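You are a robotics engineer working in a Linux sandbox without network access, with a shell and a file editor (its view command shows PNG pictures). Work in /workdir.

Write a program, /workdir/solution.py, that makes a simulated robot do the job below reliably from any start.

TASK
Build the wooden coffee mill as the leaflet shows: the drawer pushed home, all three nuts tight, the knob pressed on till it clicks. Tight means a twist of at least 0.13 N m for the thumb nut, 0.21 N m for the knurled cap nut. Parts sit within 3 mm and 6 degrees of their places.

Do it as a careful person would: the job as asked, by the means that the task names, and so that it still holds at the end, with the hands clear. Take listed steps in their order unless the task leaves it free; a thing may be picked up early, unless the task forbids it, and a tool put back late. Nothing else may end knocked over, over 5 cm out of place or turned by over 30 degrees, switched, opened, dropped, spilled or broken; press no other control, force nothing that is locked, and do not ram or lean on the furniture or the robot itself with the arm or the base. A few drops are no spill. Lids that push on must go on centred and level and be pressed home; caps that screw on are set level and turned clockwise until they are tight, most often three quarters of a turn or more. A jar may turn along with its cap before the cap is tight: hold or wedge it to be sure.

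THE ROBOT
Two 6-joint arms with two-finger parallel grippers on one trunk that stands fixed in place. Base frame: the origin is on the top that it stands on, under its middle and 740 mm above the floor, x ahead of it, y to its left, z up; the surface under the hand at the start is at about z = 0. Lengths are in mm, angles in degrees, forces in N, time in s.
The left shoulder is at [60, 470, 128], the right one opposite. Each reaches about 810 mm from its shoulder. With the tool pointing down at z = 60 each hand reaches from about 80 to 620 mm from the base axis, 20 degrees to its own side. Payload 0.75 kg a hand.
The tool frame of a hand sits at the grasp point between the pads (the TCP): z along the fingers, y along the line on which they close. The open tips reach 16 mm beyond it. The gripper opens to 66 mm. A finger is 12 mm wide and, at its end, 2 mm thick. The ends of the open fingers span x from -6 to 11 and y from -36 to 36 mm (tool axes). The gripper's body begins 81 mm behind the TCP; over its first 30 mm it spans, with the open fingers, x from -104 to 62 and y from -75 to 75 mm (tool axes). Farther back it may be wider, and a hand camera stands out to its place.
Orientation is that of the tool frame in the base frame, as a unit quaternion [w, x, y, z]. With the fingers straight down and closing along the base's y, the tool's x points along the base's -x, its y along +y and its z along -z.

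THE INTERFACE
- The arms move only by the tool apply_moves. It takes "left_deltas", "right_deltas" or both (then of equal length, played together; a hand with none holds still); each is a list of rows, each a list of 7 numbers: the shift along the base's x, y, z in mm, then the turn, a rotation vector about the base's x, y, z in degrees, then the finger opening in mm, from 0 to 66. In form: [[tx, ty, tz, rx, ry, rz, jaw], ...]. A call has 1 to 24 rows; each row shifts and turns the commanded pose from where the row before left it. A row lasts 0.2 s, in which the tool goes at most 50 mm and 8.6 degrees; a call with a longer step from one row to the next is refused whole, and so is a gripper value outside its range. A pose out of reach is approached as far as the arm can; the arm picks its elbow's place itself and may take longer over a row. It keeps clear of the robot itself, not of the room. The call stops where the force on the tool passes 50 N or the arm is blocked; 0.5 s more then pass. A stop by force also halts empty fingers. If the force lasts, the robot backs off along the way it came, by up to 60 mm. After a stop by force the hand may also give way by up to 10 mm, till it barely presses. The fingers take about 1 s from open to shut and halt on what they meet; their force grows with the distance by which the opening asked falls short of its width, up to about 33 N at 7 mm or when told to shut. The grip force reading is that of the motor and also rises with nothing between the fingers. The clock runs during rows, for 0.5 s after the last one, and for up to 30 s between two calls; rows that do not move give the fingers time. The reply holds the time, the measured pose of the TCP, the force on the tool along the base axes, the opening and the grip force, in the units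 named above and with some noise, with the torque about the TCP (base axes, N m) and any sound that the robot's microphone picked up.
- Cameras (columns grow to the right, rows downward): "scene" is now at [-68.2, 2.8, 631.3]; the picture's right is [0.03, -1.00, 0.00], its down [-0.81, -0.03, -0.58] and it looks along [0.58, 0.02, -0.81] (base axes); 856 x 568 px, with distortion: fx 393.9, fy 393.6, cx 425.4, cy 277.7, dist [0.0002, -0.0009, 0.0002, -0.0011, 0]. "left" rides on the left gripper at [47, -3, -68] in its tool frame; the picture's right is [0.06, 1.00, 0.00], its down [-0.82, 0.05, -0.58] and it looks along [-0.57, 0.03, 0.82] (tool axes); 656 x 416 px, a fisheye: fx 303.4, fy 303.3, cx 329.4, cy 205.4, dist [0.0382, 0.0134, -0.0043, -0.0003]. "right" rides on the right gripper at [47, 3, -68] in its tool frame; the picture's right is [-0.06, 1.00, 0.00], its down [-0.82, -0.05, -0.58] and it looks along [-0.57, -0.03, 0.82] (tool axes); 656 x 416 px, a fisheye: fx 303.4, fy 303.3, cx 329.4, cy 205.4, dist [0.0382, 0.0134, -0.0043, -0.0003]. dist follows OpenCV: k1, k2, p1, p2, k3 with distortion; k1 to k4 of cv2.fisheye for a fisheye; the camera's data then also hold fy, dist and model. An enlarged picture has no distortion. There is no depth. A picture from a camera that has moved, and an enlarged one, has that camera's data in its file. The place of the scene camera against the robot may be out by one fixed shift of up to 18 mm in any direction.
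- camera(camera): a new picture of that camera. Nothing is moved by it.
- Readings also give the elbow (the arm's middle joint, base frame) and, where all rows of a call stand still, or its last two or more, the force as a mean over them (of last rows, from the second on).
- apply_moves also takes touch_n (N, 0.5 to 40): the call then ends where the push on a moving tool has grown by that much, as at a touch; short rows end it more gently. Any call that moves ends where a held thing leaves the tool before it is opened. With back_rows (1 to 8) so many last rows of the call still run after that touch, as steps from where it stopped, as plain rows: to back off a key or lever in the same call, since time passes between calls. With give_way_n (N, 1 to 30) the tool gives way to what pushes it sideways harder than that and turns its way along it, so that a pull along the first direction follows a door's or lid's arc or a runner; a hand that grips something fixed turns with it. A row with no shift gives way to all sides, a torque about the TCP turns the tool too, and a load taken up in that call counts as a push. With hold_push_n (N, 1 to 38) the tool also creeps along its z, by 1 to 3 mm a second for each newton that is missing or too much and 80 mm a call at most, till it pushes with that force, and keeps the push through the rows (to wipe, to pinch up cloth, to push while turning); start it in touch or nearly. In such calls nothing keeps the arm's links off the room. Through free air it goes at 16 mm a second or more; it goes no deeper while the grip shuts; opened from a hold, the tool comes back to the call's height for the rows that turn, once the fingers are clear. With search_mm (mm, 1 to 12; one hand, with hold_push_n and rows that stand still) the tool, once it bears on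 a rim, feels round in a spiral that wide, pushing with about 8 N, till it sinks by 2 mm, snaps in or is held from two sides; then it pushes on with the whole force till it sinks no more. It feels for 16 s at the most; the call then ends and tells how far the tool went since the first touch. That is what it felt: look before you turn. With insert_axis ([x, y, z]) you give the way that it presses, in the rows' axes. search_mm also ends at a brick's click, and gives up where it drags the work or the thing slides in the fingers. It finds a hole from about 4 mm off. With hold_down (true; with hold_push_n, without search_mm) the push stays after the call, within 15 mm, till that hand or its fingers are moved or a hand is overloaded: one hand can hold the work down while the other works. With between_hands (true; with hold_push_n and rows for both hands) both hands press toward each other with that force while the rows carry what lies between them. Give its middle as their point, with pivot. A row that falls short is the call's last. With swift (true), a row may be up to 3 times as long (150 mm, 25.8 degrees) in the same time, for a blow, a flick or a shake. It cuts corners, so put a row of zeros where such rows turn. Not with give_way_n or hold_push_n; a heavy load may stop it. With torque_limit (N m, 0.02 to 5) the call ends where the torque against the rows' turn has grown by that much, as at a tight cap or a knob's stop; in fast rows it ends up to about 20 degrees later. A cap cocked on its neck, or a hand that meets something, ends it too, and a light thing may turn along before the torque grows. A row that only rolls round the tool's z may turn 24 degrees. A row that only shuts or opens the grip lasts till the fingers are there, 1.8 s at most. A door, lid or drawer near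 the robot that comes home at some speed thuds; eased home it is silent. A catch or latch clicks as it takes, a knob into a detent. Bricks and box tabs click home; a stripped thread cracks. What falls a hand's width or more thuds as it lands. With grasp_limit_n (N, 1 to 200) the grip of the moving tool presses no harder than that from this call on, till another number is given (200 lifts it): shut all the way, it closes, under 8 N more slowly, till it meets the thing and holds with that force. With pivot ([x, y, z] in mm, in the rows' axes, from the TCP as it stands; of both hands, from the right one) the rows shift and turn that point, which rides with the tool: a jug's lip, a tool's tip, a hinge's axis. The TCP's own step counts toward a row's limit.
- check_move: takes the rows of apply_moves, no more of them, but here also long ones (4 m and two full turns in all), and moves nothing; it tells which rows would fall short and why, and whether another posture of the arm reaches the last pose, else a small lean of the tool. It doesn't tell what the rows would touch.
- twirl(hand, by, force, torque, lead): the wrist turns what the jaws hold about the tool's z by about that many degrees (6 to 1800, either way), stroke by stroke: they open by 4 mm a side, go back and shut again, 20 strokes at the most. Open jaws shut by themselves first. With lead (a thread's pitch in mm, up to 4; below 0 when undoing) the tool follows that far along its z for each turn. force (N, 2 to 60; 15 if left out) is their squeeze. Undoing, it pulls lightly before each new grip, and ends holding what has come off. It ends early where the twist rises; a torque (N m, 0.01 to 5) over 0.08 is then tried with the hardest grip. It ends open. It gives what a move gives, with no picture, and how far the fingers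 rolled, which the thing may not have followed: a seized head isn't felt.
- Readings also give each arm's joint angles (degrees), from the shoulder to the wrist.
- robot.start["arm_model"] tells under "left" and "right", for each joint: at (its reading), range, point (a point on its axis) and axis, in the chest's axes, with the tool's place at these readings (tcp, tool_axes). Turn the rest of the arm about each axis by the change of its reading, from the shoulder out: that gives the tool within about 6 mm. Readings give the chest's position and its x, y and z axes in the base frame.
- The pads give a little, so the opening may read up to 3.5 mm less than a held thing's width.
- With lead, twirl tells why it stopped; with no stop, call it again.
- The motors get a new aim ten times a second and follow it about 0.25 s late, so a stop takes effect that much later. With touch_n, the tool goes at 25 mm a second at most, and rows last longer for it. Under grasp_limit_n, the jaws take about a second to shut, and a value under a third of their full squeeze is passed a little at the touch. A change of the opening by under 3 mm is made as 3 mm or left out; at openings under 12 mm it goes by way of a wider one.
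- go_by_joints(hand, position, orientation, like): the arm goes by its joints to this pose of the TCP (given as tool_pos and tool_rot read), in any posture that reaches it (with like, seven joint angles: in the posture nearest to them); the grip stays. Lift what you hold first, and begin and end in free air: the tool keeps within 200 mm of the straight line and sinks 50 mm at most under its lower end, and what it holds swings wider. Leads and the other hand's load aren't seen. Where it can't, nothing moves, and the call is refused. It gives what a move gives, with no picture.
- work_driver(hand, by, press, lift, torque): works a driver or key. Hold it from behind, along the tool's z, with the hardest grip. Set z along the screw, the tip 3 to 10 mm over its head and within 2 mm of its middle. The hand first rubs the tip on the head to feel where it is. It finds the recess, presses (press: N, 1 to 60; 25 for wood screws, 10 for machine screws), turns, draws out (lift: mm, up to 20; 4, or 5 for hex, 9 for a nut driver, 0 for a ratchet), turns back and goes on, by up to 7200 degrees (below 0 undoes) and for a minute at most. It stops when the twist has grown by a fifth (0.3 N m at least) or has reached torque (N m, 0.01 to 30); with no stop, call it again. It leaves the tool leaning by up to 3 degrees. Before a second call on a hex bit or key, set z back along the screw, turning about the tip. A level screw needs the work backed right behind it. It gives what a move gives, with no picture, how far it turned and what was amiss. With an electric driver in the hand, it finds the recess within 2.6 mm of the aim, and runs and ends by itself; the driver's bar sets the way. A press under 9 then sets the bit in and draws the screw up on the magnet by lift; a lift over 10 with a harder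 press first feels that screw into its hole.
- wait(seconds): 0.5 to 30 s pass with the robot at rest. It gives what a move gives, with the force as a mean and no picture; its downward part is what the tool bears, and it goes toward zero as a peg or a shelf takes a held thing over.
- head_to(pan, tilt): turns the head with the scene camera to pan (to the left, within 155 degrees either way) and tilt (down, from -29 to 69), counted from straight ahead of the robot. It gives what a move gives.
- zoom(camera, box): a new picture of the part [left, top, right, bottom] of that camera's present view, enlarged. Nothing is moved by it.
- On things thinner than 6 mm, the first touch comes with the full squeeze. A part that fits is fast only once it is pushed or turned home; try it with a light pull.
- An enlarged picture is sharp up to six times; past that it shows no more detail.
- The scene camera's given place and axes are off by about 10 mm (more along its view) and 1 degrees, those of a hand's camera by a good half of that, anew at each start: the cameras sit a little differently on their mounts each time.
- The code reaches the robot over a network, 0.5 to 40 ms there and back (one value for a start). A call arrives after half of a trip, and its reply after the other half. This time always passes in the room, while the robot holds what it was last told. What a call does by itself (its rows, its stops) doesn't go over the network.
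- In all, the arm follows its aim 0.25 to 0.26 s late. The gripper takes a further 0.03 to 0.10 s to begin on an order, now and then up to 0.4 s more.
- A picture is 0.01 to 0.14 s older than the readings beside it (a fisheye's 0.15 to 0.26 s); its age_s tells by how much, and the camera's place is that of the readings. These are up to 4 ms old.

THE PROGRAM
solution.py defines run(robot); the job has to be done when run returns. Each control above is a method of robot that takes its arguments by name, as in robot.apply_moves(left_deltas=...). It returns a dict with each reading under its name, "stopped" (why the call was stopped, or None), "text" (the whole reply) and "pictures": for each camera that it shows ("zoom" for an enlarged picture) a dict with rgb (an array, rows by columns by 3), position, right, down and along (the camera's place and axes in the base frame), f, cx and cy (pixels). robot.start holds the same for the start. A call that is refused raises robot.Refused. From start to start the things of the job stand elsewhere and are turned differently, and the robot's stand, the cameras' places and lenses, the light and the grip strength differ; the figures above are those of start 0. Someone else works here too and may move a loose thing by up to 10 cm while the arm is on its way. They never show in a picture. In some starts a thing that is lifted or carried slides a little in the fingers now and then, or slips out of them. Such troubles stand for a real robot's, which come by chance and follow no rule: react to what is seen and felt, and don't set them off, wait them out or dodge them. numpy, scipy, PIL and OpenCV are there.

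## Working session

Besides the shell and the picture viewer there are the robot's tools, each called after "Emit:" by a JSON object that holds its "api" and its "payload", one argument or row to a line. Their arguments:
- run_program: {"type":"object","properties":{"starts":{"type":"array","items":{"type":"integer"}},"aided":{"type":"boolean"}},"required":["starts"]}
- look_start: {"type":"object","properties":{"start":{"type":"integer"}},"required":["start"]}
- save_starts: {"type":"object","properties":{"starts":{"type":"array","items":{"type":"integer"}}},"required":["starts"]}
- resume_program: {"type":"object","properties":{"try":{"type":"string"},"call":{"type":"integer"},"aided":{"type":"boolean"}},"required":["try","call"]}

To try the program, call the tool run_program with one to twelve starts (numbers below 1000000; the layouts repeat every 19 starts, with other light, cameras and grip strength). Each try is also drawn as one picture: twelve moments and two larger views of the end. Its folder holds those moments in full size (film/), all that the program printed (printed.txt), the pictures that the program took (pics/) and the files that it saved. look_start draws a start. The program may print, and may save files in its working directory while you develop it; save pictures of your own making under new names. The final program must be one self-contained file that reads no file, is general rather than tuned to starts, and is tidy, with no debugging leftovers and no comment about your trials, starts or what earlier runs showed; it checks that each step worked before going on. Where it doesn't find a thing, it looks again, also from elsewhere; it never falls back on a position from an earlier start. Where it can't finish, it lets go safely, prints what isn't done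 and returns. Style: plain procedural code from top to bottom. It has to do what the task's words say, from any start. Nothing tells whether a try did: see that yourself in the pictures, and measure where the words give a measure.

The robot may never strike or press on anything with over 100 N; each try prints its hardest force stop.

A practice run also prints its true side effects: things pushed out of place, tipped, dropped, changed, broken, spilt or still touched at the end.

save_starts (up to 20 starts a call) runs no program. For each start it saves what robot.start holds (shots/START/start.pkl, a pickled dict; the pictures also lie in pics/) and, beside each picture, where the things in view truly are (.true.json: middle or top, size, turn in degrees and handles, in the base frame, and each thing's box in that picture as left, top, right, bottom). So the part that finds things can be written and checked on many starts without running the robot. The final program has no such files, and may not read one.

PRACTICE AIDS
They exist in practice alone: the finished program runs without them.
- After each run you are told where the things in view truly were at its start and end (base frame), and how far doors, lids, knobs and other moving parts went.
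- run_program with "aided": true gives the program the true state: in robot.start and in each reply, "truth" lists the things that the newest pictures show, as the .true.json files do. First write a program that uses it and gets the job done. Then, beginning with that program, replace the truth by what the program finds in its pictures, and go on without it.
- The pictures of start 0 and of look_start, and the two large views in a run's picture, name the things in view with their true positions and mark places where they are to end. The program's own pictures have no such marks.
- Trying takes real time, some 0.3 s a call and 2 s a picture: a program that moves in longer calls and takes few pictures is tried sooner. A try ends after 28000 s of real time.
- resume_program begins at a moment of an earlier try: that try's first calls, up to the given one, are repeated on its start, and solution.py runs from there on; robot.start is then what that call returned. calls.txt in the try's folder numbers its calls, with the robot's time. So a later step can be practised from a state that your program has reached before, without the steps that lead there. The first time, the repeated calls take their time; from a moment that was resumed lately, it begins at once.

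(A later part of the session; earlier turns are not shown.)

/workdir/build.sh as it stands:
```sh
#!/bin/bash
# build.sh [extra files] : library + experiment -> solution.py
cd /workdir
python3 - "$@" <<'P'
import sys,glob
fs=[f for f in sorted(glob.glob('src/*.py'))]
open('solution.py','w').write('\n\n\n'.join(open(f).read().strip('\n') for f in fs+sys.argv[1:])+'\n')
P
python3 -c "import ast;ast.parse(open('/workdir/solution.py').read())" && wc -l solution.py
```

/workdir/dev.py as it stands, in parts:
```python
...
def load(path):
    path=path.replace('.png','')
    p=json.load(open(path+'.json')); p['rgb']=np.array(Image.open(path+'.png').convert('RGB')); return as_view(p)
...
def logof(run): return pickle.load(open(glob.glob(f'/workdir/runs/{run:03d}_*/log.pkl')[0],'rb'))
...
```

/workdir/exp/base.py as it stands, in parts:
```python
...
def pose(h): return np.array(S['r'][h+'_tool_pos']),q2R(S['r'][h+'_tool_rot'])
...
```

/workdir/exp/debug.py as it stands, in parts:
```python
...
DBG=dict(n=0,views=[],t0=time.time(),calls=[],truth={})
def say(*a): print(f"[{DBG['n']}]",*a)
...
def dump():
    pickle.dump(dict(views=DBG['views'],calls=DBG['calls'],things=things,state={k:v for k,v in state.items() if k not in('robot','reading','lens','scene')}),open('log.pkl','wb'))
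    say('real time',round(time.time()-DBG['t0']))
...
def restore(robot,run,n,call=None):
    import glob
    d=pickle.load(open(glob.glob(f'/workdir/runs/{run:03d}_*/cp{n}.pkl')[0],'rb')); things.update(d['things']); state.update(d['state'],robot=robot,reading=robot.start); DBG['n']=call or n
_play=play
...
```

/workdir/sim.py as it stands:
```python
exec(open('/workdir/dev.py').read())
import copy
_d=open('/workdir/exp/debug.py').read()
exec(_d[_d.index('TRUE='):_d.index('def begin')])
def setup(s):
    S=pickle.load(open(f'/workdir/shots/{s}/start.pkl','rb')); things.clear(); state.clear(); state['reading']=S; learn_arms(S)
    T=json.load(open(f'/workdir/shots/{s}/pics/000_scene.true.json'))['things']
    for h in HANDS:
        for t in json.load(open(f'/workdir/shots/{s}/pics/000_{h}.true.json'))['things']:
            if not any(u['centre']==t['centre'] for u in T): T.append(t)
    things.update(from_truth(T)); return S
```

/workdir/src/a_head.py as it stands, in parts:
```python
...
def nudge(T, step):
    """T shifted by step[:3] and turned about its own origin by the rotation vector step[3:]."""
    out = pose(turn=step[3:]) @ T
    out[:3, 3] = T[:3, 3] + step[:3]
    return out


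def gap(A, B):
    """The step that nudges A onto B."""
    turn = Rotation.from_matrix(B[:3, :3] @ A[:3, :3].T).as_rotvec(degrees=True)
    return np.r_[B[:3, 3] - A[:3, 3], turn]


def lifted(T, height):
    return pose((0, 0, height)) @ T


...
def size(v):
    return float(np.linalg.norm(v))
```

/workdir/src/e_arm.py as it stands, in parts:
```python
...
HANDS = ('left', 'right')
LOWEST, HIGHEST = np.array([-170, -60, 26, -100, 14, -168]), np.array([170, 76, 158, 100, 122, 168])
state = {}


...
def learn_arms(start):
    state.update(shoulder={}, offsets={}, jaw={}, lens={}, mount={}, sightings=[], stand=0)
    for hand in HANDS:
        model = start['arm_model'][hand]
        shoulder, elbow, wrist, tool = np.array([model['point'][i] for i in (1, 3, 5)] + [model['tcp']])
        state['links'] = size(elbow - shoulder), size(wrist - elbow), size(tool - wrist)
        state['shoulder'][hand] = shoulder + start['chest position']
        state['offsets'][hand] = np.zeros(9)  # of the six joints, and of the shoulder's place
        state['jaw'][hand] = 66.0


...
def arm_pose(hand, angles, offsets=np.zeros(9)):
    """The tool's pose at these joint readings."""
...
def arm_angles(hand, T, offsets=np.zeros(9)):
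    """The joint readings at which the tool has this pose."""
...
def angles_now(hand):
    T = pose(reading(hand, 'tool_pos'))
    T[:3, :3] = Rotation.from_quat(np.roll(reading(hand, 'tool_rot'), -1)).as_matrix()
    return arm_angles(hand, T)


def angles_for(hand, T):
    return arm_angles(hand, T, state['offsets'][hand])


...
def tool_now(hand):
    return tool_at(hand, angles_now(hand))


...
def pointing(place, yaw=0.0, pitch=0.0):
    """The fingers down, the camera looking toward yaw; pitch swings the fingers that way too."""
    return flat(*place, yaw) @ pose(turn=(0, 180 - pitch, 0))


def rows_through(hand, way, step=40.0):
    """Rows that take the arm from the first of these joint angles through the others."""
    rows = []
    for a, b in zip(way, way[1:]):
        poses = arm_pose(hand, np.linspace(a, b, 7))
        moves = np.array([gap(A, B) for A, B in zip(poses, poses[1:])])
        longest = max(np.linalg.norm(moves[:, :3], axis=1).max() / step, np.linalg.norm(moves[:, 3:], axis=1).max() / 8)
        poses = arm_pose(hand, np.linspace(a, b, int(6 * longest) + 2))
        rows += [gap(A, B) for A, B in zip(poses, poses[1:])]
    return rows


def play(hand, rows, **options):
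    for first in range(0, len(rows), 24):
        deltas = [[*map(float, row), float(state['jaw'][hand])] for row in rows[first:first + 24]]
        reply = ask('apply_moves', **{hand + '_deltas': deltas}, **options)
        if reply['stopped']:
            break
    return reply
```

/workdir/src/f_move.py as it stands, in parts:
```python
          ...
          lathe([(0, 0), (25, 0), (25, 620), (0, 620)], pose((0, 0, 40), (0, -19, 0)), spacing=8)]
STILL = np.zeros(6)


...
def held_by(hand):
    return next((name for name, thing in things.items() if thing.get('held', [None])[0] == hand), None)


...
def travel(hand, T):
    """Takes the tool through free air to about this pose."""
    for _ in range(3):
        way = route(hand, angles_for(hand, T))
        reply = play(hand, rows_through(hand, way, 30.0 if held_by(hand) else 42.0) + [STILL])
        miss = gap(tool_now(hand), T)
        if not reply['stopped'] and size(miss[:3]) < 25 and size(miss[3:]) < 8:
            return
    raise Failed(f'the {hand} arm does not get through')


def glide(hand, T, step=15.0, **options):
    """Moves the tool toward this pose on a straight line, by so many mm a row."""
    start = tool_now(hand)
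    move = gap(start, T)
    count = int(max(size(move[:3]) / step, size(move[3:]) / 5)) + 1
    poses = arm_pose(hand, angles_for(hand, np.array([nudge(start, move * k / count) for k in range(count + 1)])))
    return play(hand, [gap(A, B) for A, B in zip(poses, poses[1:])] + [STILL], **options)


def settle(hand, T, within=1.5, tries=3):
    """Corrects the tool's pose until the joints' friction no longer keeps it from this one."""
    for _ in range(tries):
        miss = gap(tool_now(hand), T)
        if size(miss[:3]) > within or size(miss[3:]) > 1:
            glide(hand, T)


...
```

View /workdir/m.png

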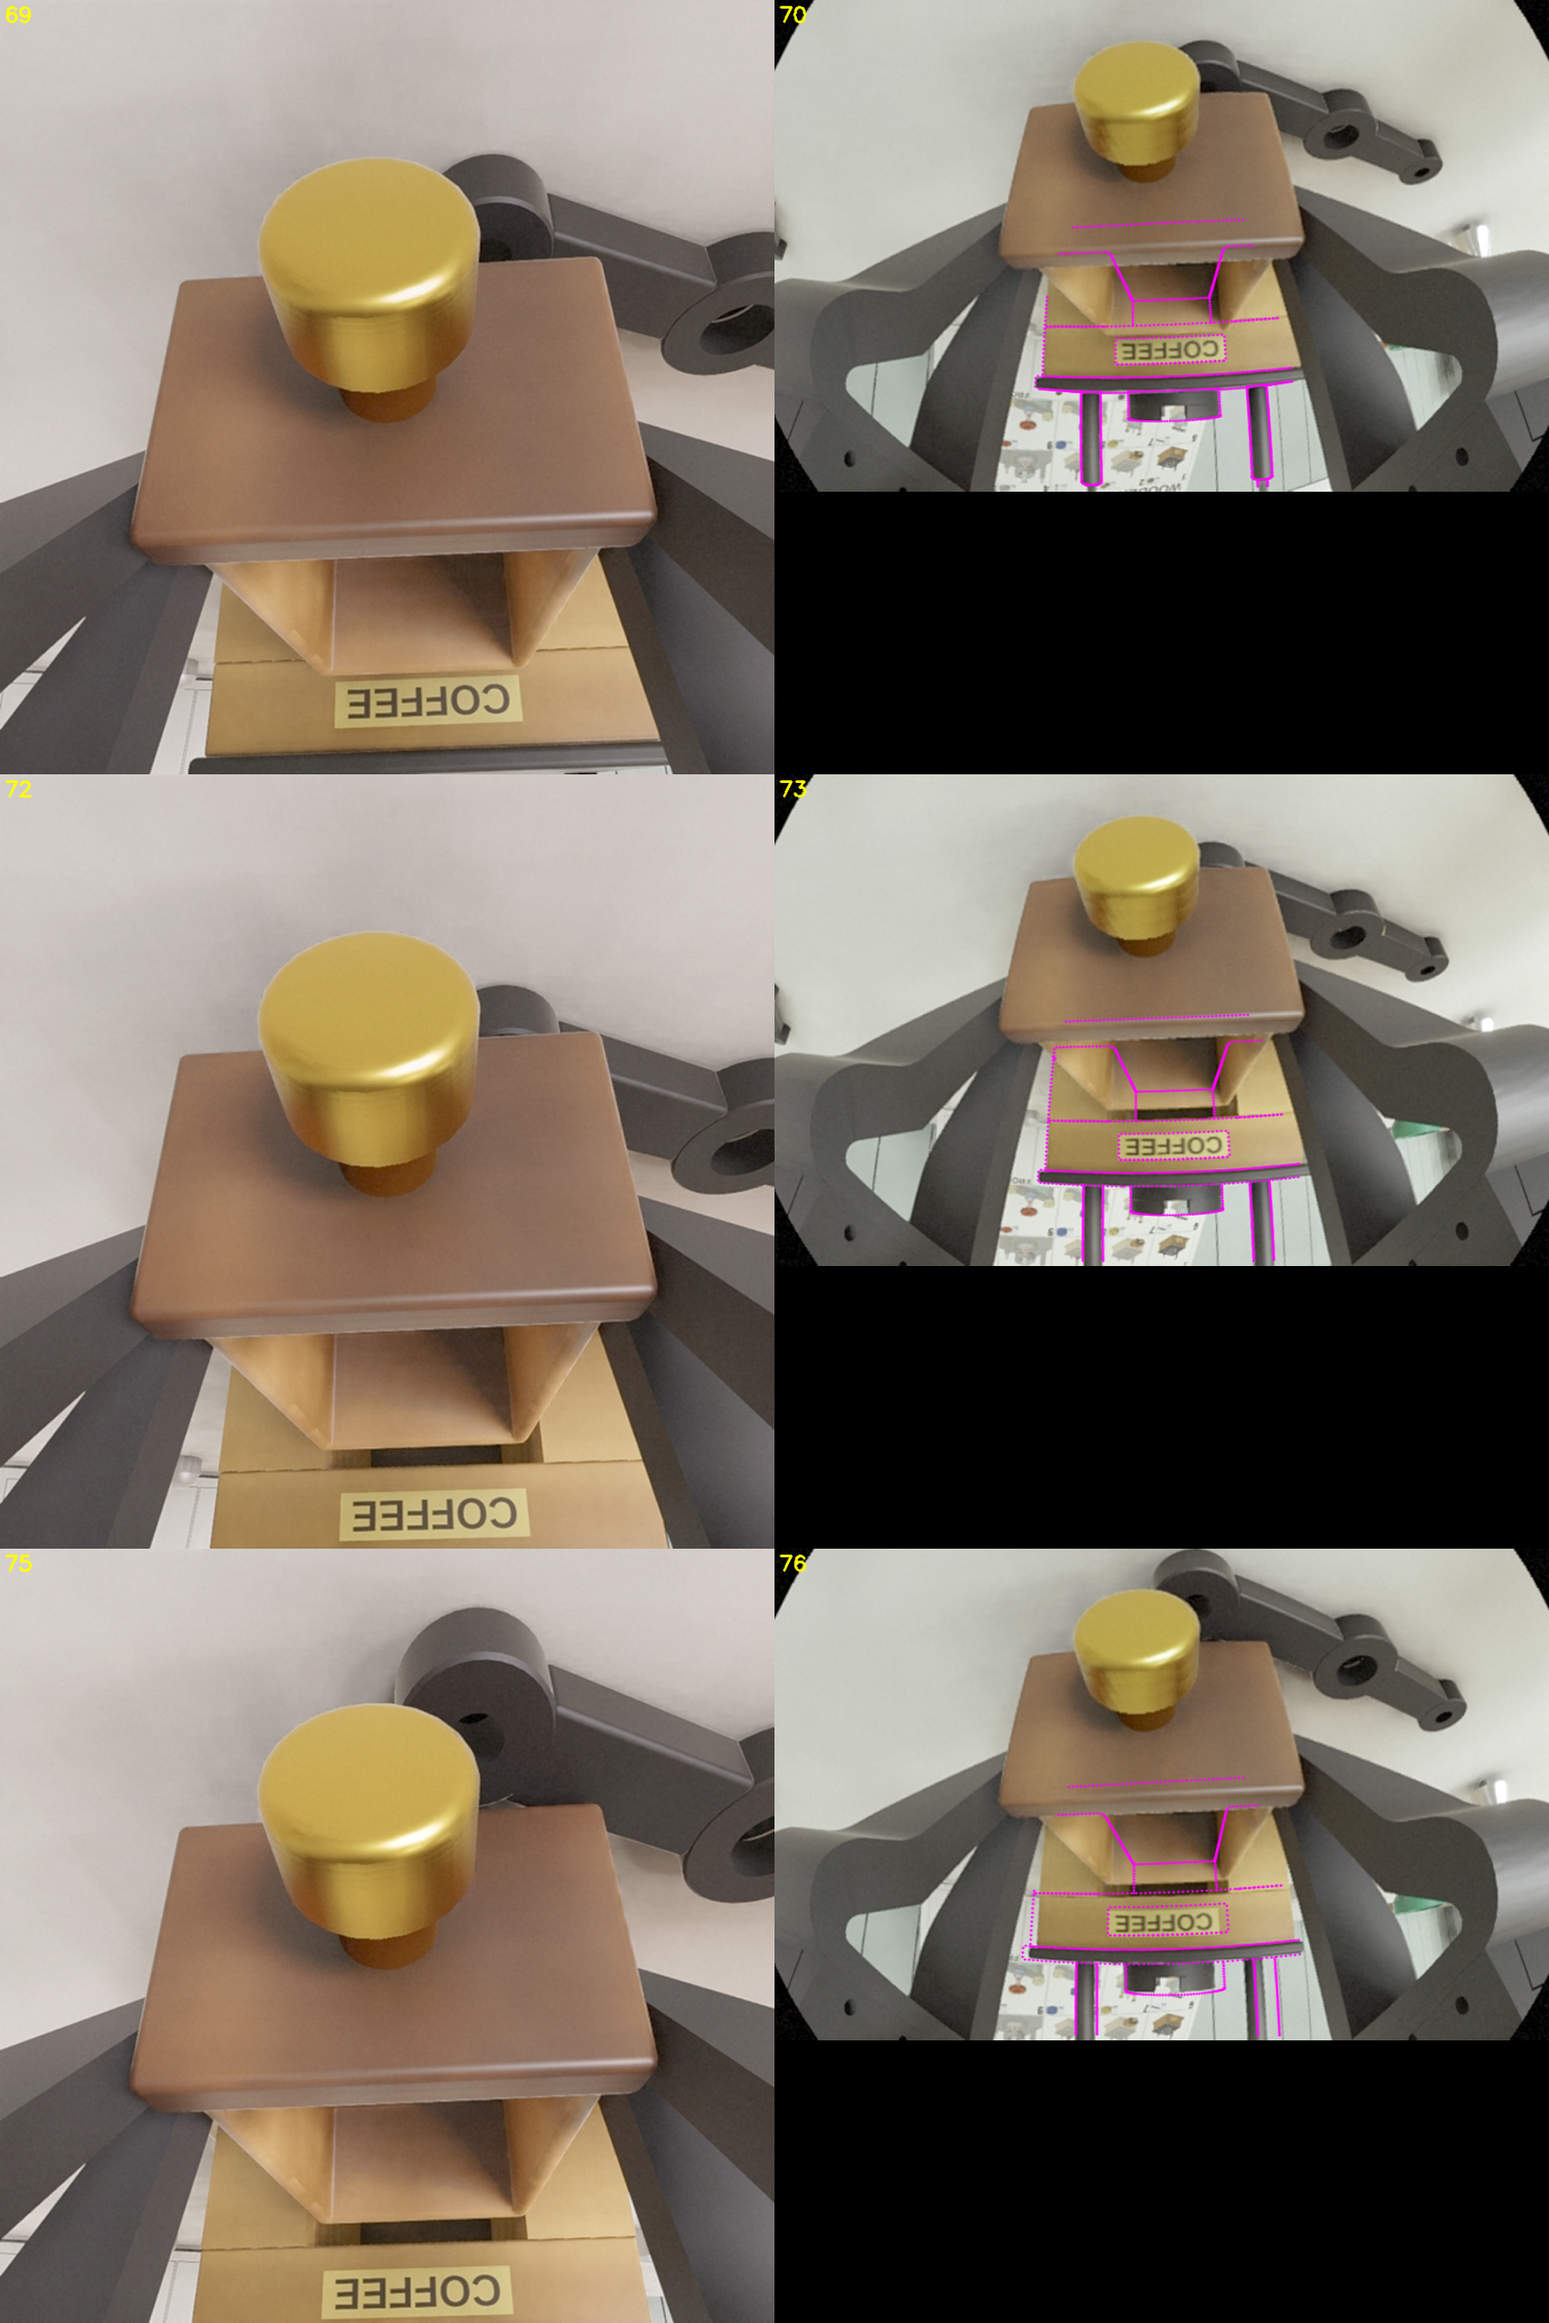

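```bash
cd /workdir && cat > an12.py <<'E'
exec(open('sim.py').read())
setup(2); run=int(sys.argv[1]); L=logof(run); state.update(L['state'])
def jac(hand,q):
    T=arm_pose(hand,q); J=np.array([gap(T,arm_pose(hand,q+1e-3*e))/1e-3 for e in np.eye(6)]).T
    return J
for hand in HANDS:
    cmd=None; prev=None
    print(hand)
    for n,c,k,r in L['calls']:
        if 'left_tool_pos' not in r or c=='camera': continue
        state['reading']=r; q=angles_now(hand)
        if cmd is None: cmd=arm_pose(hand,q); prev=q; pc=q; continue
        if hand+'_deltas' in k:
            for row in k[hand+'_deltas']: cmd=nudge(cmd,np.array(row[:6]))
            if r['stopped']: cmd=arm_pose(hand,q)
            qc=arm_angles(hand,cmd); J=jac(hand,q)
            W=np.r_[np.array(r[hand+'_ft_force'])*1e-3*57.3,r[hand+'_ft_torque']]
            if int(sys.argv[2])<=n<=int(sys.argv[3]): print(n,'S' if r['stopped'] else ' ','dc',(qc-pc)[[0,1,2,4]],'dq',(q-prev)[[0,1,2,4]],'lead',(qc-q),'tau',(-J.T@W)[[0,1,2,4]])
            pc=qc
        prev=q
E
python3 an12.py 12 47 150
```

```text
left
92   dc [-78.83  17.1    4.37 -22.73] dq [-78.98  16.57   3.63 -21.84] lead [ 0.15  0.45  0.81 -0.19 -1.   -0.11] tau [0.35 1.27 1.45 0.1 ]
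94   dc [ 0.92  4.78  3.56 -7.68] dq [ 1.16  4.56  4.43 -8.61] lead [-0.09  0.68 -0.06  0.02 -0.06 -0.54] tau [0.44 1.35 1.53 0.19]
96   dc [ 0.36  1.93  0.12 -1.91] dq [ 0.53  2.15  0.3  -1.92] lead [-0.26  0.46 -0.24  0.   -0.05 -0.25] tau [ 0.03  1.17  0.82 -0.19]
97   dc [-0.03  0.47  0.14 -0.99] dq [-0.24  0.63 -0.   -0.88] lead [-0.05  0.3  -0.1  -0.35 -0.16  0.19] tau [-0.08  1.    0.68 -0.2 ]
98   dc [ 0.25  0.08  0.23 -0.44] dq [-0.02 -0.04  0.05 -0.16] lead [ 0.23  0.42  0.08 -0.73 -0.43  0.69] tau [-0.01  1.15  1.44  0.19]
99   dc [ 0.28  0.12  0.18 -0.27] dq [ 0.31  0.18  0.07 -0.36] lead [ 0.19  0.37  0.19 -0.32 -0.35  0.49] tau [0.5  1.48 1.7  0.29]
100   dc [0. 0. 0. 0.] dq [ 0.11  0.01  0.09 -0.26] lead [ 0.08  0.36  0.1  -0.16 -0.09 -0.19] tau [0.23 1.88 1.92 0.18]
101   dc [ 0.   -2.6  -2.98  5.51] dq [ 0.25 -1.41 -1.91  5.35] lead [-0.17 -0.84 -0.97 -0.11  0.06 -0.21] tau [ 0.04 -2.87 -1.91  0.29]
102   dc [-0.25 -1.06 -1.16  0.1 ] dq [-0.14 -1.1  -1.13  0.04] lead [-0.27 -0.8  -1.   -0.17  0.12  0.08] tau [-0.04 -2.58 -1.96  0.05]
104   dc [ 16.08  34.94 -67.28  30.53] dq [ 16.14  34.06 -67.22  30.05] lead [-0.33  0.08 -1.06 -0.06  0.61  0.09] tau [0.13 1.19 1.57 0.81]
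107   dc [-0.92 -0.38  4.3  -2.83] dq [-0.94 -0.09  3.13 -1.96] lead [-0.3  -0.21  0.11  0.45 -0.26 -0.06] tau [0.24 1.53 1.51 0.51]
108   dc [ 0.02 -0.32  2.34 -2.01] dq [-0.15 -0.09  3.02 -2.72] lead [-0.14 -0.43 -0.57  0.14  0.45 -0.18] tau [0.17 0.61 1.79 1.23]
111   dc [-0.01 -0.1   0.49 -0.51] dq [-0.04  0.09  0.36 -0.45] lead [-0.11 -0.62 -0.44  0.24  0.4  -0.38] tau [-0.11  0.76  2.03  1.37]
112   dc [ 0.   -0.08  1.53 -1.46] dq [ 0.05 -0.04  0.95 -1.05] lead [-0.16 -0.66  0.14  0.29 -0.01 -0.35] tau [-0.13  1.35  2.15  1.12]
113   dc [ 0.   -0.02  0.58 -0.56] dq [-0.02 -0.03  0.79 -0.76] lead [-0.14 -0.65 -0.07  0.28  0.2  -0.32] tau [0.07 0.59 1.92 1.28]
116   dc [0. 0. 0. 0.] dq [ 0.01  0.07 -0.12  0.14] lead [-0.15 -0.72  0.04  0.34  0.05 -0.34] tau [-0.35 -0.46 -1.49 -1.01]
117   dc [ -0.     1.8  -13.39  11.6 ] dq [ -0.05   0.92 -11.87  10.71] lead [-0.1   0.15 -1.48  0.03  0.94  0.01] tau [ 0.32 -2.23 -4.74 -3.57]
120   dc [ 44.    -7.62  45.08 -11.24] dq [44.25 -6.63 42.82 -9.42] lead [-0.36 -0.83  0.78  0.33 -0.88  0.08] tau [ 0.04  1.61  1.22 -0.13]
122   dc [-3.04  1.59  4.8  -8.04] dq [-2.7   1.39  4.74 -7.52] lead [-0.7  -0.63  0.84  0.1  -1.4  -0.31] tau [-0.35  1.53  1.11 -0.14]
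124   dc [-0.96  0.91  0.61 -1.87] dq [-1.16  0.72  0.71 -1.76] lead [-0.5  -0.44  0.74  0.2  -1.5  -0.46] tau [ 0.04  1.7   1.39 -0.09]
125   dc [-0.29  0.75  0.47 -1.28] dq [-0.32  0.66  0.43 -1.51] lead [-0.47 -0.34  0.78 -0.11 -1.27 -0.02] tau [-0.23  1.7   1.56  0.1 ]
126   dc [-0.13  0.28  0.21 -0.14] dq [-0.21  0.27  0.2  -0.16] lead [-0.39 -0.34  0.8  -0.25 -1.26  0.47] tau [-0.37  1.06  0.65 -0.17]
127   dc [-0.02  0.14  0.13 -0.24] dq [-0.02  0.04  0.31 -0.32] lead [-0.39 -0.24  0.62  0.01 -1.17  0.01] tau [-0.31  1.63  1.37 -0.02]
128   dc [0. 0. 0. 0.] dq [ 0.06  0.09  0.18 -0.14] lead [-0.46 -0.33  0.44  0.36 -1.04 -0.02] tau [-1.04  2.86  3.03  0.69]
129   dc [-0.   -2.84 -1.44  3.64] dq [ 0.03 -1.45 -0.47  3.31] lead [-0.49 -1.71 -0.53  0.63 -0.7  -0.59] tau [-0.02 -3.12 -1.31  0.84]
130   dc [-0.03 -1.27 -1.06  0.31] dq [-0.1  -0.94 -1.49  0.67] lead [-0.42 -2.04 -0.1   0.29 -1.07 -0.39] tau [-0.23 -3.27 -1.67  0.65]
132   dc [-37.61  -3.19 -30.23  -2.19] dq [-37.79  -5.05 -29.33  -3.94] lead [-0.24 -0.18 -1.    0.57  0.67 -0.64] tau [ 0.17 -0.87 -0.88 -0.25]
135   dc [ 0.66 -2.04  8.34 -7.01] dq [ 0.52 -0.52  7.68 -6.54] lead [-0.11 -1.7  -0.34  0.02  0.2  -0.05] tau [-0.31 -0.53  3.74  2.96]
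136   dc [ 0.14 -0.87  6.57 -6.93] dq [ 0.33 -1.06  6.75 -6.77] lead [-0.29 -1.5  -0.51  0.35  0.04 -0.33] tau [-0.21 -0.36  3.89  2.79]
137   dc [-0.19  1.13  3.15 -4.36] dq [-0.12 -0.    2.83 -4.15] lead [-0.37 -0.37 -0.19  0.36 -0.17 -0.14] tau [0.1  1.57 2.39 1.  ]
138   dc [-0.07  1.76  1.46 -1.94] dq [-0.15  1.48  1.52 -2.17] lead [-0.28 -0.09 -0.25  0.33  0.07 -0.29] tau [-0.44  1.6   1.56  0.44]
139   dc [ 0.08  0.69  0.74 -0.95] dq [ 0.01  0.71  0.69 -1.05] lead [-0.22 -0.12 -0.2   0.23  0.16 -0.21] tau [0.43 1.28 1.19 0.24]
140   dc [ 0.07  0.17  0.43 -0.47] dq [ 0.01  0.01  0.56 -0.44] lead [-0.16  0.04 -0.33  0.13  0.13 -0.04] tau [-0.1   1.49  1.65  0.5 ]
141   dc [ 0.06  0.26  0.09 -0.35] dq [ 0.01  0.1   0.31 -0.42] lead [-0.11  0.2  -0.55  0.25  0.21 -0.18] tau [-0.3   1.95  1.59  0.37]
144   dc [ 0.36  0.65 -0.6   0.43] dq [ 0.2   0.57 -0.04  0.06] lead [ 0.05  0.28 -1.11  0.08  0.58  0.1 ] tau [ 0.91  0.02 -1.01 -0.61]
145   dc [ 0.    0.67  1.22 -1.85] dq [ 0.06  0.85  0.61 -1.42] lead [-0.01  0.11 -0.49 -0.01  0.14  0.2 ] tau [0.43 1.36 1.35 0.38]
146   dc [ 0.    0.11  0.18 -0.28] dq [-0.03  0.12  0.14 -0.26] lead [ 0.02  0.1  -0.46 -0.05  0.12  0.27] tau [ 0.25  1.21  0.71 -0.05]
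149   dc [0. 0. 0. 0.] dq [ 0.13  0.01  0.03 -0.12] lead [-0.1   0.1  -0.48  0.55  0.24 -0.89] tau [0.15 1.62 1.14 0.11]
150   dc [ -0.    -3.56 -15.58  18.8 ] dq [  0.03  -2.19 -14.69  18.51] lead [-0.13 -1.27 -1.37  0.26  0.53 -0.39] tau [-0.21 -3.   -1.71 -0.01]
right
49   dc [105.48  32.86   1.04  -2.65] dq [105.33  32.64   0.81  -0.99] lead [ 0.15  0.22  0.23  0.34 -1.65 -0.26] tau [ 0.    0.94  0.13 -0.37]
51   dc [-2.71  2.22  4.88 -9.18] dq [-2.05  1.64  4.83 -8.63] lead [-0.52  0.79  0.28  0.25 -2.2  -0.31] tau [-0.34  0.97  1.47  0.07]
53   dc [-1.18  0.95  1.13 -2.22] dq [-0.99  0.93  0.98 -1.95] lead [-0.71  0.82  0.43  0.1  -2.48 -0.43] tau [-0.08  0.78  0.54 -0.42]
54   dc [-0.8   0.73  1.09 -1.94] dq [-0.86  0.54  0.97 -1.73] lead [-0.65  1.01  0.55  0.03 -2.69 -0.19] tau [-0.09  1.09  0.9  -0.35]
55   dc [-0.15  0.42  0.46 -0.8 ] dq [-0.24  0.5   0.36 -0.83] lead [-0.56  0.93  0.65  0.07 -2.66 -0.14] tau [-0.09  1.06  0.86 -0.35]
56   dc [-0.07  0.1   0.35 -0.41] dq [-0.26  0.29  0.33 -0.61] lead [-0.37  0.74  0.67  0.2  -2.46 -0.28] tau [ 0.    1.27  1.17 -0.36]
57   dc [0. 0. 0. 0.] dq [ 0.01  0.02  0.03 -0.05] lead [-0.38  0.72  0.64  0.24 -2.41 -0.21] tau [-0.16  1.02  1.14  0.08]
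58   dc [ 0.   -3.99 -1.49  4.93] dq [-0.16 -2.96 -0.64  4.65] lead [-0.21 -0.31 -0.21  0.28 -2.12 -0.35] tau [-0.01 -1.78 -0.72  1.  ]
59   dc [ 0.16 -0.88 -0.94  0.22] dq [ 0.03 -0.91 -1.06  0.47] lead [-0.08 -0.28 -0.09  0.17 -2.37  0.03] tau [ 0.25 -1.97 -1.02  0.92]
61   dc [-15.5    0.49  -1.25 -28.19] dq [-15.31  -0.85  -1.06 -29.72] lead [-0.27  1.06 -0.28  0.96 -0.84 -1.09] tau [ 0.17  1.21  0.97 -0.17]
64   dc [-1.63  2.24 -0.09 -0.94] dq [-1.6   2.14  0.34 -1.09] lead [-0.29  1.16 -0.72  0.41 -0.69 -0.62] tau [-0.03  0.4  -0.5  -0.47]
65   dc [-0.04  0.76 -0.05 -0.69] dq [ 0.03  0.72 -0.05 -0.35] lead [-0.37  1.2  -0.71  0.35 -1.03 -0.49] tau [-0.03  0.81 -0.63 -0.7 ]
66   dc [-0.08  0.29  0.12 -0.6 ] dq [-0.01  0.11  0.08 -0.36] lead [-0.43  1.38 -0.68  0.25 -1.27 -0.33] tau [-0.01  0.87  0.28 -0.33]
67   dc [-0.06  0.17  0.04 -0.24] dq [-0.29  0.05 -0.01 -0.69] lead [-0.21  1.5  -0.63  0.41 -0.82 -0.4 ] tau [-0.15  1.68  1.65  0.07]
68   dc [0.22 0.13 0.05 0.45] dq [0.01 0.2  0.16 0.14] lead [ 0.    1.43 -0.75  0.98 -0.51 -0.97] tau [0.04 1.04 1.31 0.48]
71   dc [-0.54  0.74 -0.81  0.  ] dq [-0.26  0.9  -0.26  0.1 ] lead [-0.28  1.27 -1.29  0.98 -0.6  -1.19] tau [ 0.45 -0.32 -2.74 -1.31]
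74 S dc [-2.16  0.97 -2.13  0.18] dq [-2.44  2.24 -3.42 -0.42] lead [ 0. -0.  0. -0.  0.  0.] tau [-0.5  -0.02  1.16  0.7 ]
77   dc [0. 0. 0. 0.] dq [ 0.14 -0.    0.08 -0.02] lead [-0.14  0.   -0.08 -0.12  0.02  0.04] tau [-0.62 -0.1   0.96  0.74]
78   dc [-0.   -5.08 -2.93  6.55] dq [-0.05 -4.11 -2.46  6.4 ] lead [-0.09 -0.97 -0.55  0.21  0.18 -0.23] tau [-0.07 -2.52 -1.69  0.21]
79   dc [ 0.05 -0.93 -0.51  0.16] dq [ 0.16 -0.94 -0.68  0.52] lead [-0.19 -0.96 -0.39  0.25 -0.18 -0.12] tau [-0.58 -2.63 -1.67  0.14]
80   dc [-6.05  3.64 -9.53 20.43] dq [ -6.23   2.7  -11.01  21.75] lead [-0.01 -0.02  1.09 -0.66 -1.5   0.44] tau [-0.07  1.56  1.55  0.04]
81   dc [ 0.68 -0.01  2.58 -3.08] dq [ 0.04 -0.    2.73 -3.29] lead [ 0.63 -0.03  0.95 -1.23 -1.29  1.11] tau [0.01 1.75 1.77 0.15]
82   dc [ 0.64  1.14  1.   -2.09] dq [ 0.7   0.96  1.06 -2.24] lead [ 0.58  0.16  0.89 -1.34 -1.15  1.06] tau [0.11 1.66 1.5  0.07]
83   dc [-0.06  1.26  0.85 -1.85] dq [-0.01  1.25  0.87 -1.91] lead [ 0.53  0.16  0.87 -1.42 -1.09  1.28] tau [0.36 1.7  1.55 0.04]
84   dc [-0.05  0.52  0.4  -0.87] dq [ 0.02  0.34  0.53 -0.87] lead [ 0.46  0.34  0.75 -1.45 -1.09  1.37] tau [-0.15  1.83  1.48 -0.04]
85   dc [-0.07  0.36  0.03 -0.35] dq [-0.01  0.28  0.09 -0.36] lead [ 0.4   0.43  0.69 -1.45 -1.08  1.42] tau [ 0.02  1.37  1.13 -0.06]
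86   dc [-0.06  0.18  0.01 -0.14] dq [ 0.02  0.29  0.02 -0.2 ] lead [ 0.31  0.31  0.69 -1.48 -1.02  1.44] tau [-0.06  1.51  1.12 -0.12]
87 S dc [-1.02  0.86 -1.66  1.84] dq [-0.7   1.17 -0.97  0.82] lead [ 0.  0. -0. -0. -0.  0.] tau [-0.38  0.6   1.17  0.31]
88   dc [ 2.88 -2.6   3.92 -1.32] dq [ 2.89 -1.44  3.39 -1.11] lead [-0.01 -1.17  0.53  0.24 -0.21 -0.29] tau [ 0.24 -0.5   3.05  2.  ]
89   dc [ 0.01 -5.8  -5.69 11.49] dq [ 0.07 -6.25 -4.48 10.9 ] lead [-0.07 -0.72 -0.69  0.36  0.38 -0.01] tau [ 0.01 -2.3  -1.56  0.35]
91   dc [-76.98 -31.63   7.49  12.21] dq [-75.02 -32.02   6.73  12.84] lead [-2.03 -0.33  0.07  1.31 -0.25 -1.83] tau [-0.35 -0.03  2.11  1.63]
```

```bash
cd /workdir && python3 - <<'E'
p='src/e_arm.py'; s=open(p).read()
s=s.replace("""state = {}
""","""SLACK = np.array([0.1, 0.6, 0.42, 0.1, 0.12, 0.1])  # how far each joint trails its command, through friction
STILL = np.zeros(6)
state = {}
""")
s=s.replace("offsets={}, jaw={},","offsets={}, slack={}, jaw={},")
s=s.replace("        state['jaw'][hand] = 66.0\n","        state['slack'][hand] = np.zeros(6)\n        state['jaw'][hand] = 66.0\n")
i=s.index('def rows_through'); j=s.index('def play')
s=s[:i]+'''def rows_through(hand, way, step):
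    """Rows that take the arm from the first of these joint angles through the others, and take up its slack."""
    commands = [way[0] + state['slack'][hand]]
    for a, b in zip(way, way[1:]):
        poses = arm_pose(hand, np.linspace(a, b, 7))
        moves = np.array([gap(A, B) for A, B in zip(poses, poses[1:])])
        longest = max(np.linalg.norm(moves[:, :3], axis=1).max() / step, np.linalg.norm(moves[:, 3:], axis=1).max() / 7.5)
        count = int(6 * longest) + 1
        for angles in np.linspace(a, b, count + 1)[1:]:
            state['slack'][hand] = np.clip(state['slack'][hand] + 6 * (b - a) / count, -SLACK, SLACK)
            commands.append(angles + state['slack'][hand])
    poses, rows = arm_pose(hand, np.array(commands)), []
    for A, B in zip(poses, poses[1:]):
        move = gap(A, B)
        parts = int(max(size(move[:3]) / 49, size(move[3:]) / 8.5)) + 1
        rows += [move / parts] * parts
    return rows + [STILL]


'''+s[j:]
open(p,'w').write(s)
p='src/f_move.py'; s=open(p).read()
s=s.replace("STILL = np.zeros(6)\n","")
s=s.replace("30.0 if held_by(hand) else 42.0) + [STILL])","30.0 if held_by(hand) else 42.0))")
i=s.index('def glide'); j=s.index('def settle')
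s=s[:i]+'''def glide(hand, T, step=15.0, start=None, **options):
    """Moves the tool to this pose on a straight line, by so many mm a row, from where it is or was last aimed."""
    start = tool_now(hand) if start is None else start
    move = gap(start, T)
    count = int(max(size(move[:3]) / step, size(move[3:]) / 5)) + 1
    way = angles_for(hand, np.array([nudge(start, move * k / count) for k in range(count + 1)]))
    return play(hand, rows_through(hand, way, 40.0), **options)


'''+s[j:]
open(p,'w').write(s)
p='exp/debug.py'; s=open(p).read()
s=s.replace("DBG['n']=call or n","DBG['n']=call or n; state.setdefault('slack',{h:np.zeros(6) for h in HANDS})")
open(p,'w').write(s)
E
cat > exp/e11.py <<'E'
def run(robot):
  global SLACK
  try:
    restore(robot,11,48,47); DBG['verbose']=False
    hand='left'; rng=np.random.default_rng(0); S0=SLACK.copy(); rec=[]
    for base in (pointing((300,150,60),-50,20),pointing((300,50,200),-60,0)):
      travel(hand,base)
      for f,nrows in ((1,1),(1,4),(0,3)):
        SLACK=S0*f; errs=[]; state['slack'][hand]=np.clip(state['slack'][hand],-SLACK,SLACK)
        glide(hand,lifted(base,12)); glide(hand,base)
        for k in range(14):
            T=pose(rng.normal(size=3)*[2.5,2.5,2.5])@base; a=angles_now(hand); s0=state['slack'][hand].copy()
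            glide(hand,T,size(gap(tool_now(hand),T)[:3])/nrows+.01); e=gap(T,tool_now(hand)); errs.append(e)
            rec.append((f,nrows,s0,state['slack'][hand].copy(),angles_for(hand,T)-a,angles_now(hand)-a))
        say(f,nrows,'rms',np.sqrt(np.mean(np.square(errs),0)),'max',np.abs(errs).max(0))
      SLACK=S0
    pickle.dump(rec,open('rec.pkl','wb'))
  finally: dump()
E
./build.sh exp/debug.py exp/e11.py
```

```text
1354 solution.py
```

Emit:
{"api": "resume_program", "payload": {
  "try": "011_start2",
  "call": 47,
  "aided": true
}}

```text
start 2: the program ran to its end; ended at 214 s after 98 calls; force stops 0; side effects: none; picture: runs/013_start2/film.png
truly, at the start (base frame, mm): mill case middle [353.0, 4.0, 73.0], turned -104.0 degrees; burr shaft middle [165.0, 131.0, 50.0], turned -166.0 degrees; ring burr middle [410.0, 223.0, 4.0], turned 71.0 degrees; mill hopper middle [357.0, 414.0, 20.0], turned 90.0 degrees; bearing bridge middle [154.0, -39.0, 0.0], turned 97.0 degrees; nylon collar middle [210.0, 58.0, 1.0], turned -100.0 degrees; notched wheel middle [513.0, 77.0, -1.0], turned -146.0 degrees; mill crank middle [339.0, -300.0, 7.0], turned 158.0 degrees; mill drawer middle [103.0, -203.0, 15.0], turned -112.0 degrees; thumb nut middle [534.0, 230.0, 1.0], turned 40.0 degrees; thumb nut middle [348.0, 243.0, 1.0], turned -163.0 degrees; knurled cap nut middle [534.0, -91.0, 4.0], turned -149.0 degrees; crank knob middle [231.0, -362.0, 9.0], turned -105.0 degrees; shaft block middle [431.0, 149.0, 3.0], turned -88.0 degrees; leaflet middle [671.0, 9.0, 127.0], turned -89.0 degrees
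truly, at the end (base frame, mm): mill case middle [302.0, -25.0, 73.0], turned -61.0 degrees; burr shaft middle [165.0, 131.0, 50.0], turned -166.0 degrees; ring burr middle [410.0, 223.0, 4.0], turned 71.0 degrees; mill hopper middle [357.0, 414.0, 20.0], turned 90.0 degrees; bearing bridge middle [154.0, -39.0, 0.0], turned 97.0 degrees; nylon collar middle [210.0, 58.0, 1.0], turned -100.0 degrees; notched wheel middle [513.0, 77.0, -1.0], turned -146.0 degrees; mill crank middle [339.0, -300.0, 7.0], turned 158.0 degrees; mill drawer middle [103.0, -203.0, 15.0], turned -112.0 degrees; thumb nut middle [534.0, 230.0, 1.0], turned 40.0 degrees; thumb nut middle [348.0, 243.0, 1.0], turned -163.0 degrees; knurled cap nut middle [534.0, -91.0, 4.0], turned -149.0 degrees; crank knob middle [231.0, -362.0, 9.0], turned -105.0 degrees; shaft block middle [431.0, 149.0, 3.0], turned -88.0 degrees; leaflet middle [671.0, 9.0, 127.0], turned -89.0 degrees
[64] 1 1 rms [0.99 0.95 0.84 0.16 0.2  0.21] max [2.21 2.1  1.4  0.37 0.45 0.38]
[80] 1 4 rms [1.05 0.7  1.11 0.16 0.14 0.19] max [2.03 1.47 1.96 0.33 0.34 0.29]
[96] 0 3 rms [1.57 2.24 1.89 0.25 0.23 0.22] max [3.17 3.43 3.74 0.38 0.45 0.44]
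[113] 1 1 rms [0.78 0.71 2.21 0.29 0.17 0.18] max [1.85 1.43 4.64 0.46 0.37 0.31]
[129] 1 4 rms [0.67 1.02 2.32 0.24 0.23 0.18] max [1.48 1.91 4.26 0.45 0.46 0.36]
[145] 0 3 rms [1.46 2.13 4.95 0.45 0.25 0.23] max [3.43 3.87 9.49 0.84 0.48 0.6 ]
[145] real time 137
```

```bash
cd /workdir && python3 - <<'E'
import pickle,numpy as np
np.set_printoptions(precision=2,suppress=True,linewidth=200)
R=pickle.load(open('runs/013_start2/rec.pkl','rb'))
for g in range(6):
    print(R[g*14][:2])
    if g in (2,5): continue
    for f,n,s0,s1,w,got in R[g*14:g*14+14]: print('  ds',(s1-s0)[[0,1,2,4]],'want',w[[0,1,2,4]],'err',(got-w))
E
```

```text
(1, 1)
  ds [ 0.    0.   -0.84  0.24] want [ 0.09  0.75 -0.84  0.3 ] err [-0.04  0.04 -0.    0.04 -0.03 -0.07]
  ds [-0.2   0.    0.   -0.24] want [-0.07  0.16 -0.12 -0.06] err [ 0.08  0.02 -0.11  0.04  0.11 -0.19]
  ds [0.2  0.   0.84 0.  ] want [ 0.7   0.1   0.58 -0.72] err [ 0.34 -0.07  0.34 -0.94  0.02  1.24]
  ds [-0.2  -1.2  -0.84  0.24] want [-1.63 -0.24 -0.35  0.35] err [ 0.27  0.17  0.02  0.19 -0.22  0.02]
  ds [ 0.    0.    0.84 -0.24] want [-0.55 -0.16  0.74 -0.53] err [-0.34 -0.15 -0.04  0.62 -0.05 -1.02]
  ds [ 0.2   1.2  -0.84  0.24] want [ 0.82  0.35 -0.79  0.66] err [-0.14  0.01  0.01  0.17 -0.1  -0.11]
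  ds [ 0.   -1.2   0.84  0.  ] want [ 0.93 -0.31  0.29  0.07] err [ 0.11  0.1  -0.35 -0.32  0.44  0.61]
  ds [-0.2   1.2  -0.84  0.  ] want [-0.21  0.54 -0.81  0.09] err [ 0.19 -0.18  0.32 -0.25 -0.05  0.64]
  ds [ 0.    0.    0.84 -0.24] want [-0.16  0.14  0.38 -0.61] err [-0.16  0.22  0.04  0.49 -0.44 -0.91]
  ds [ 0.   -1.2   0.    0.24] want [-0.61 -0.75  0.12  0.83] err [ 0.01 -0.   -0.15 -0.25  0.21  0.1 ]
  ds [ 0.1   0.06  0.   -0.24] want [ 0.02  0.01  0.37 -0.43] err [-0.06  0.01 -0.18  0.32  0.41 -0.44]
  ds [ 0.1   0.37 -0.84  0.  ] want [ 0.7   0.06 -0.23 -0.11] err [ 0.17 -0.1   0.11 -0.06 -0.52  0.37]
  ds [-0.2  -0.43  0.26  0.24] want [-0.67 -0.19  0.04  0.68] err [ 0.06  0.17 -0.01 -0.12  0.11  0.42]
  ds [ 0.2   1.2  -0.26  0.  ] want [ 0.39  0.5  -1.33  0.56] err [-0.27 -0.06  0.06 -0.05  0.22 -0.21]
(1, 4)
  ds [ 0.2   0.   -0.84  0.24] want [ 1.06  0.45 -1.05  0.51] err [ 0.18  0.21 -0.05 -0.1  -0.32  0.15]
  ds [-0.2  -1.2   0.84  0.  ] want [-0.59 -1.31  0.56  0.93] err [ 0.05  0.14 -0.65 -0.29  0.8   0.04]
  ds [ 0.2   1.2   0.   -0.24] want [ 0.64  0.87  0.2  -1.4 ] err [-0.26  0.12  0.23  0.13 -0.09 -0.09]
  ds [-0.2  -1.2   0.    0.24] want [-1.12 -0.49  0.1   0.18] err [ 0.36  0.13 -0.08 -0.44 -0.12  0.94]
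  ds [ 0.    0.    0.   -0.24] want [-0.29 -0.22  0.32 -0.05] err [-0.04 -0.16 -0.1  -0.04 -0.03 -0.27]
  ds [ 0.2   1.2  -0.84  0.  ] want [ 0.34  1.45 -1.04 -0.14] err [-0.15 -0.15  0.28  0.18 -0.09 -0.44]
  ds [-0.2  -1.2   0.    0.24] want [-0.24 -0.81 -0.36  1.15] err [-0.09  0.18 -0.32 -0.05  0.16  0.24]
  ds [ 0.2   0.    0.84 -0.24] want [ 0.44 -0.11  1.4  -1.32] err [ 0.19 -0.25 -0.03  0.35  0.16 -0.31]
  ds [ 0.    0.99 -0.84  0.24] want [ 0.78  0.16 -0.38  0.31] err [-0.02 -0.07  0.14 -0.16 -0.14  0.26]
  ds [-0.2  -0.99  0.84  0.  ] want [-1.62 -0.42  0.51  0.05] err [ 0.01  0.21  0.02 -0.05 -0.1  -0.06]
  ds [ 0.2   1.2  -0.84  0.  ] want [ 0.94  0.44 -1.56  0.97] err [ 0.17 -0.09  0.14 -0.21 -0.22  0.49]
  ds [-0.2  -1.11  0.84 -0.24] want [-0.99 -0.18  0.76 -0.37] err [-0.29  0.12 -0.1   0.67  0.21 -0.76]
  ds [ 0.2  -0.09  0.    0.  ] want [ 1.44 -0.45  0.99 -0.81] err [-0.05 -0.09 -0.17  0.05  0.27 -0.08]
  ds [-0.2   1.2  -0.84  0.  ] want [-0.79  1.08 -0.42 -0.63] err [ 0.03  0.06 -0.02 -0.18  0.17  0.16]
(0, 3)
(1, 1)
  ds [0. 0. 0. 0.] want [-0.26 -0.32  0.74 -0.52] err [-0.05  0.38 -0.88  0.03  0.71 -0.11]
  ds [ 0.    1.2  -0.84  0.24] want [-0.03  0.51 -0.97  0.25] err [ 0.02 -0.01 -0.39 -0.09  0.14  0.23]
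  ds [ 0.2  -1.2   0.84 -0.24] want [ 0.68 -0.88  1.98 -0.83] err [-0.07  0.3   0.12  0.24 -0.11 -0.28]
  ds [ 0.    0.   -0.84  0.24] want [ 0.25 -0.06 -1.06  0.81] err [ 0.01 -0.1   0.47 -0.15 -0.55  0.19]
  ds [-0.2   0.    0.84 -0.24] want [-0.91 -0.9   1.54 -0.45] err [-0.01  0.09 -0.3  -0.07  0.36 -0.18]
  ds [ 0.2   1.2  -0.84  0.24] want [ 0.61  1.24 -1.87  0.48] err [ 0.01 -0.51  0.21  0.02 -0.17 -0.29]
  ds [-0.2   0.    0.84 -0.24] want [-0.14  0.76  0.47 -0.76] err [ 0.1  -0.16  0.12  0.09  0.13  0.28]
  ds [ 0.    0.   -0.84  0.24] want [-0.27  0.44 -2.01  1.48] err [-0.16  0.15 -0.22  0.05  0.02  0.06]
  ds [ 0.2  -1.2   0.84 -0.24] want [ 0.24 -0.81  2.23 -1.36] err [ 0.15  0.5  -0.32 -0.04  0.37 -0.08]
  ds [-0.2  0.   0.   0. ] want [-0.22 -0.55  0.7  -0.7 ] err [ 0.01 -0.09  0.16 -0.04 -0.44  0.09]
  ds [ 0.2   1.2  -0.84  0.24] want [ 0.18  0.41 -0.82  0.79] err [-0.02 -0.3   0.19  0.01 -0.11 -0.08]
  ds [-0.2  -1.2   0.84 -0.24] want [-0.59 -0.83  1.21 -0.17] err [ 0.1   0.56 -0.39 -0.14  0.33  0.18]
  ds [ 0.2   1.2  -0.84  0.24] want [ 0.27  0.55 -2.42  1.37] err [-0.2  -0.51 -0.06  0.02  0.11 -0.07]
  ds [ 0.    0.    0.84 -0.24] want [ 0.37  0.3   1.99 -1.82] err [-0.14 -0.24  0.31  0.09  0.03 -0.21]
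(1, 4)
  ds [ 0.2   0.   -0.84  0.24] want [ 0.56 -0.14 -0.71  0.66] err [-0.01  0.19 -0.39  0.27 -0.02 -0.02]
  ds [-0.2   0.    0.84 -0.24] want [-0.4  -0.74  1.61 -0.66] err [ 0.22  0.01  0.12 -0.23  0.29  0.31]
  ds [ 0.    1.2  -0.84  0.  ] want [-0.24  0.66 -0.33 -0.76] err [ 0.1  -0.39 -0.03 -0.14 -0.01  0.28]
  ds [0.   0.   0.   0.24] want [-0.25  1.6  -2.54  1.38] err [-0.15  0.27 -0.37  0.31  0.06 -0.41]
  ds [ 0.   -1.2   0.84 -0.24] want [-0.03 -1.12  1.35 -0.19] err [ 0.03  0.29  0.07 -0.22 -0.17 -0.14]
  ds [0.2 0.  0.  0. ] want [ 0.06 -0.63  0.54 -0.09] err [-0.01 -0.03  0.28  0.19 -0.1  -0.04]
  ds [0. 0. 0. 0.] want [ 0.2  -1.07  1.59 -0.67] err [-0.21  0.08 -0.29  0.19  0.37 -0.26]
  ds [-0.2   1.2  -0.84  0.  ] want [-0.27  1.68 -1.78 -0.06] err [ 0.08 -0.62  0.58 -0.04 -0.33  0.02]
  ds [0.2  0.   0.   0.24] want [ 0.59  0.11 -0.24  0.49] err [-0.04  0.19 -0.54 -0.04 -0.03 -0.09]
  ds [0. 0. 0. 0.] want [ 0.    0.67 -0.72  0.43] err [ 0.02 -0.36  0.62  0.05 -0.33  0.39]
  ds [-0.2  -1.2   0.84 -0.24] want [-0.29 -1.36  2.22 -0.79] err [ 0.04  0.55 -0.11 -0.19  0.16 -0.15]
  ds [ 0.    1.2  -0.84  0.24] want [-0.39  0.71 -2.61  1.3 ] err [-0.   -0.12 -0.63 -0.05  0.64 -0.03]
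  ds [ 0.2  -0.64  0.84 -0.24] want [ 0.53 -0.11  1.26 -1.05] err [-0.02  0.17 -0.35 -0.    0.22 -0.16]
  ds [-0.2  -0.56  0.    0.  ] want [-0.51 -0.76  0.74 -0.01] err [ 0.11  0.07  0.51  0.05 -0.64  0.48]
(0, 3)
```

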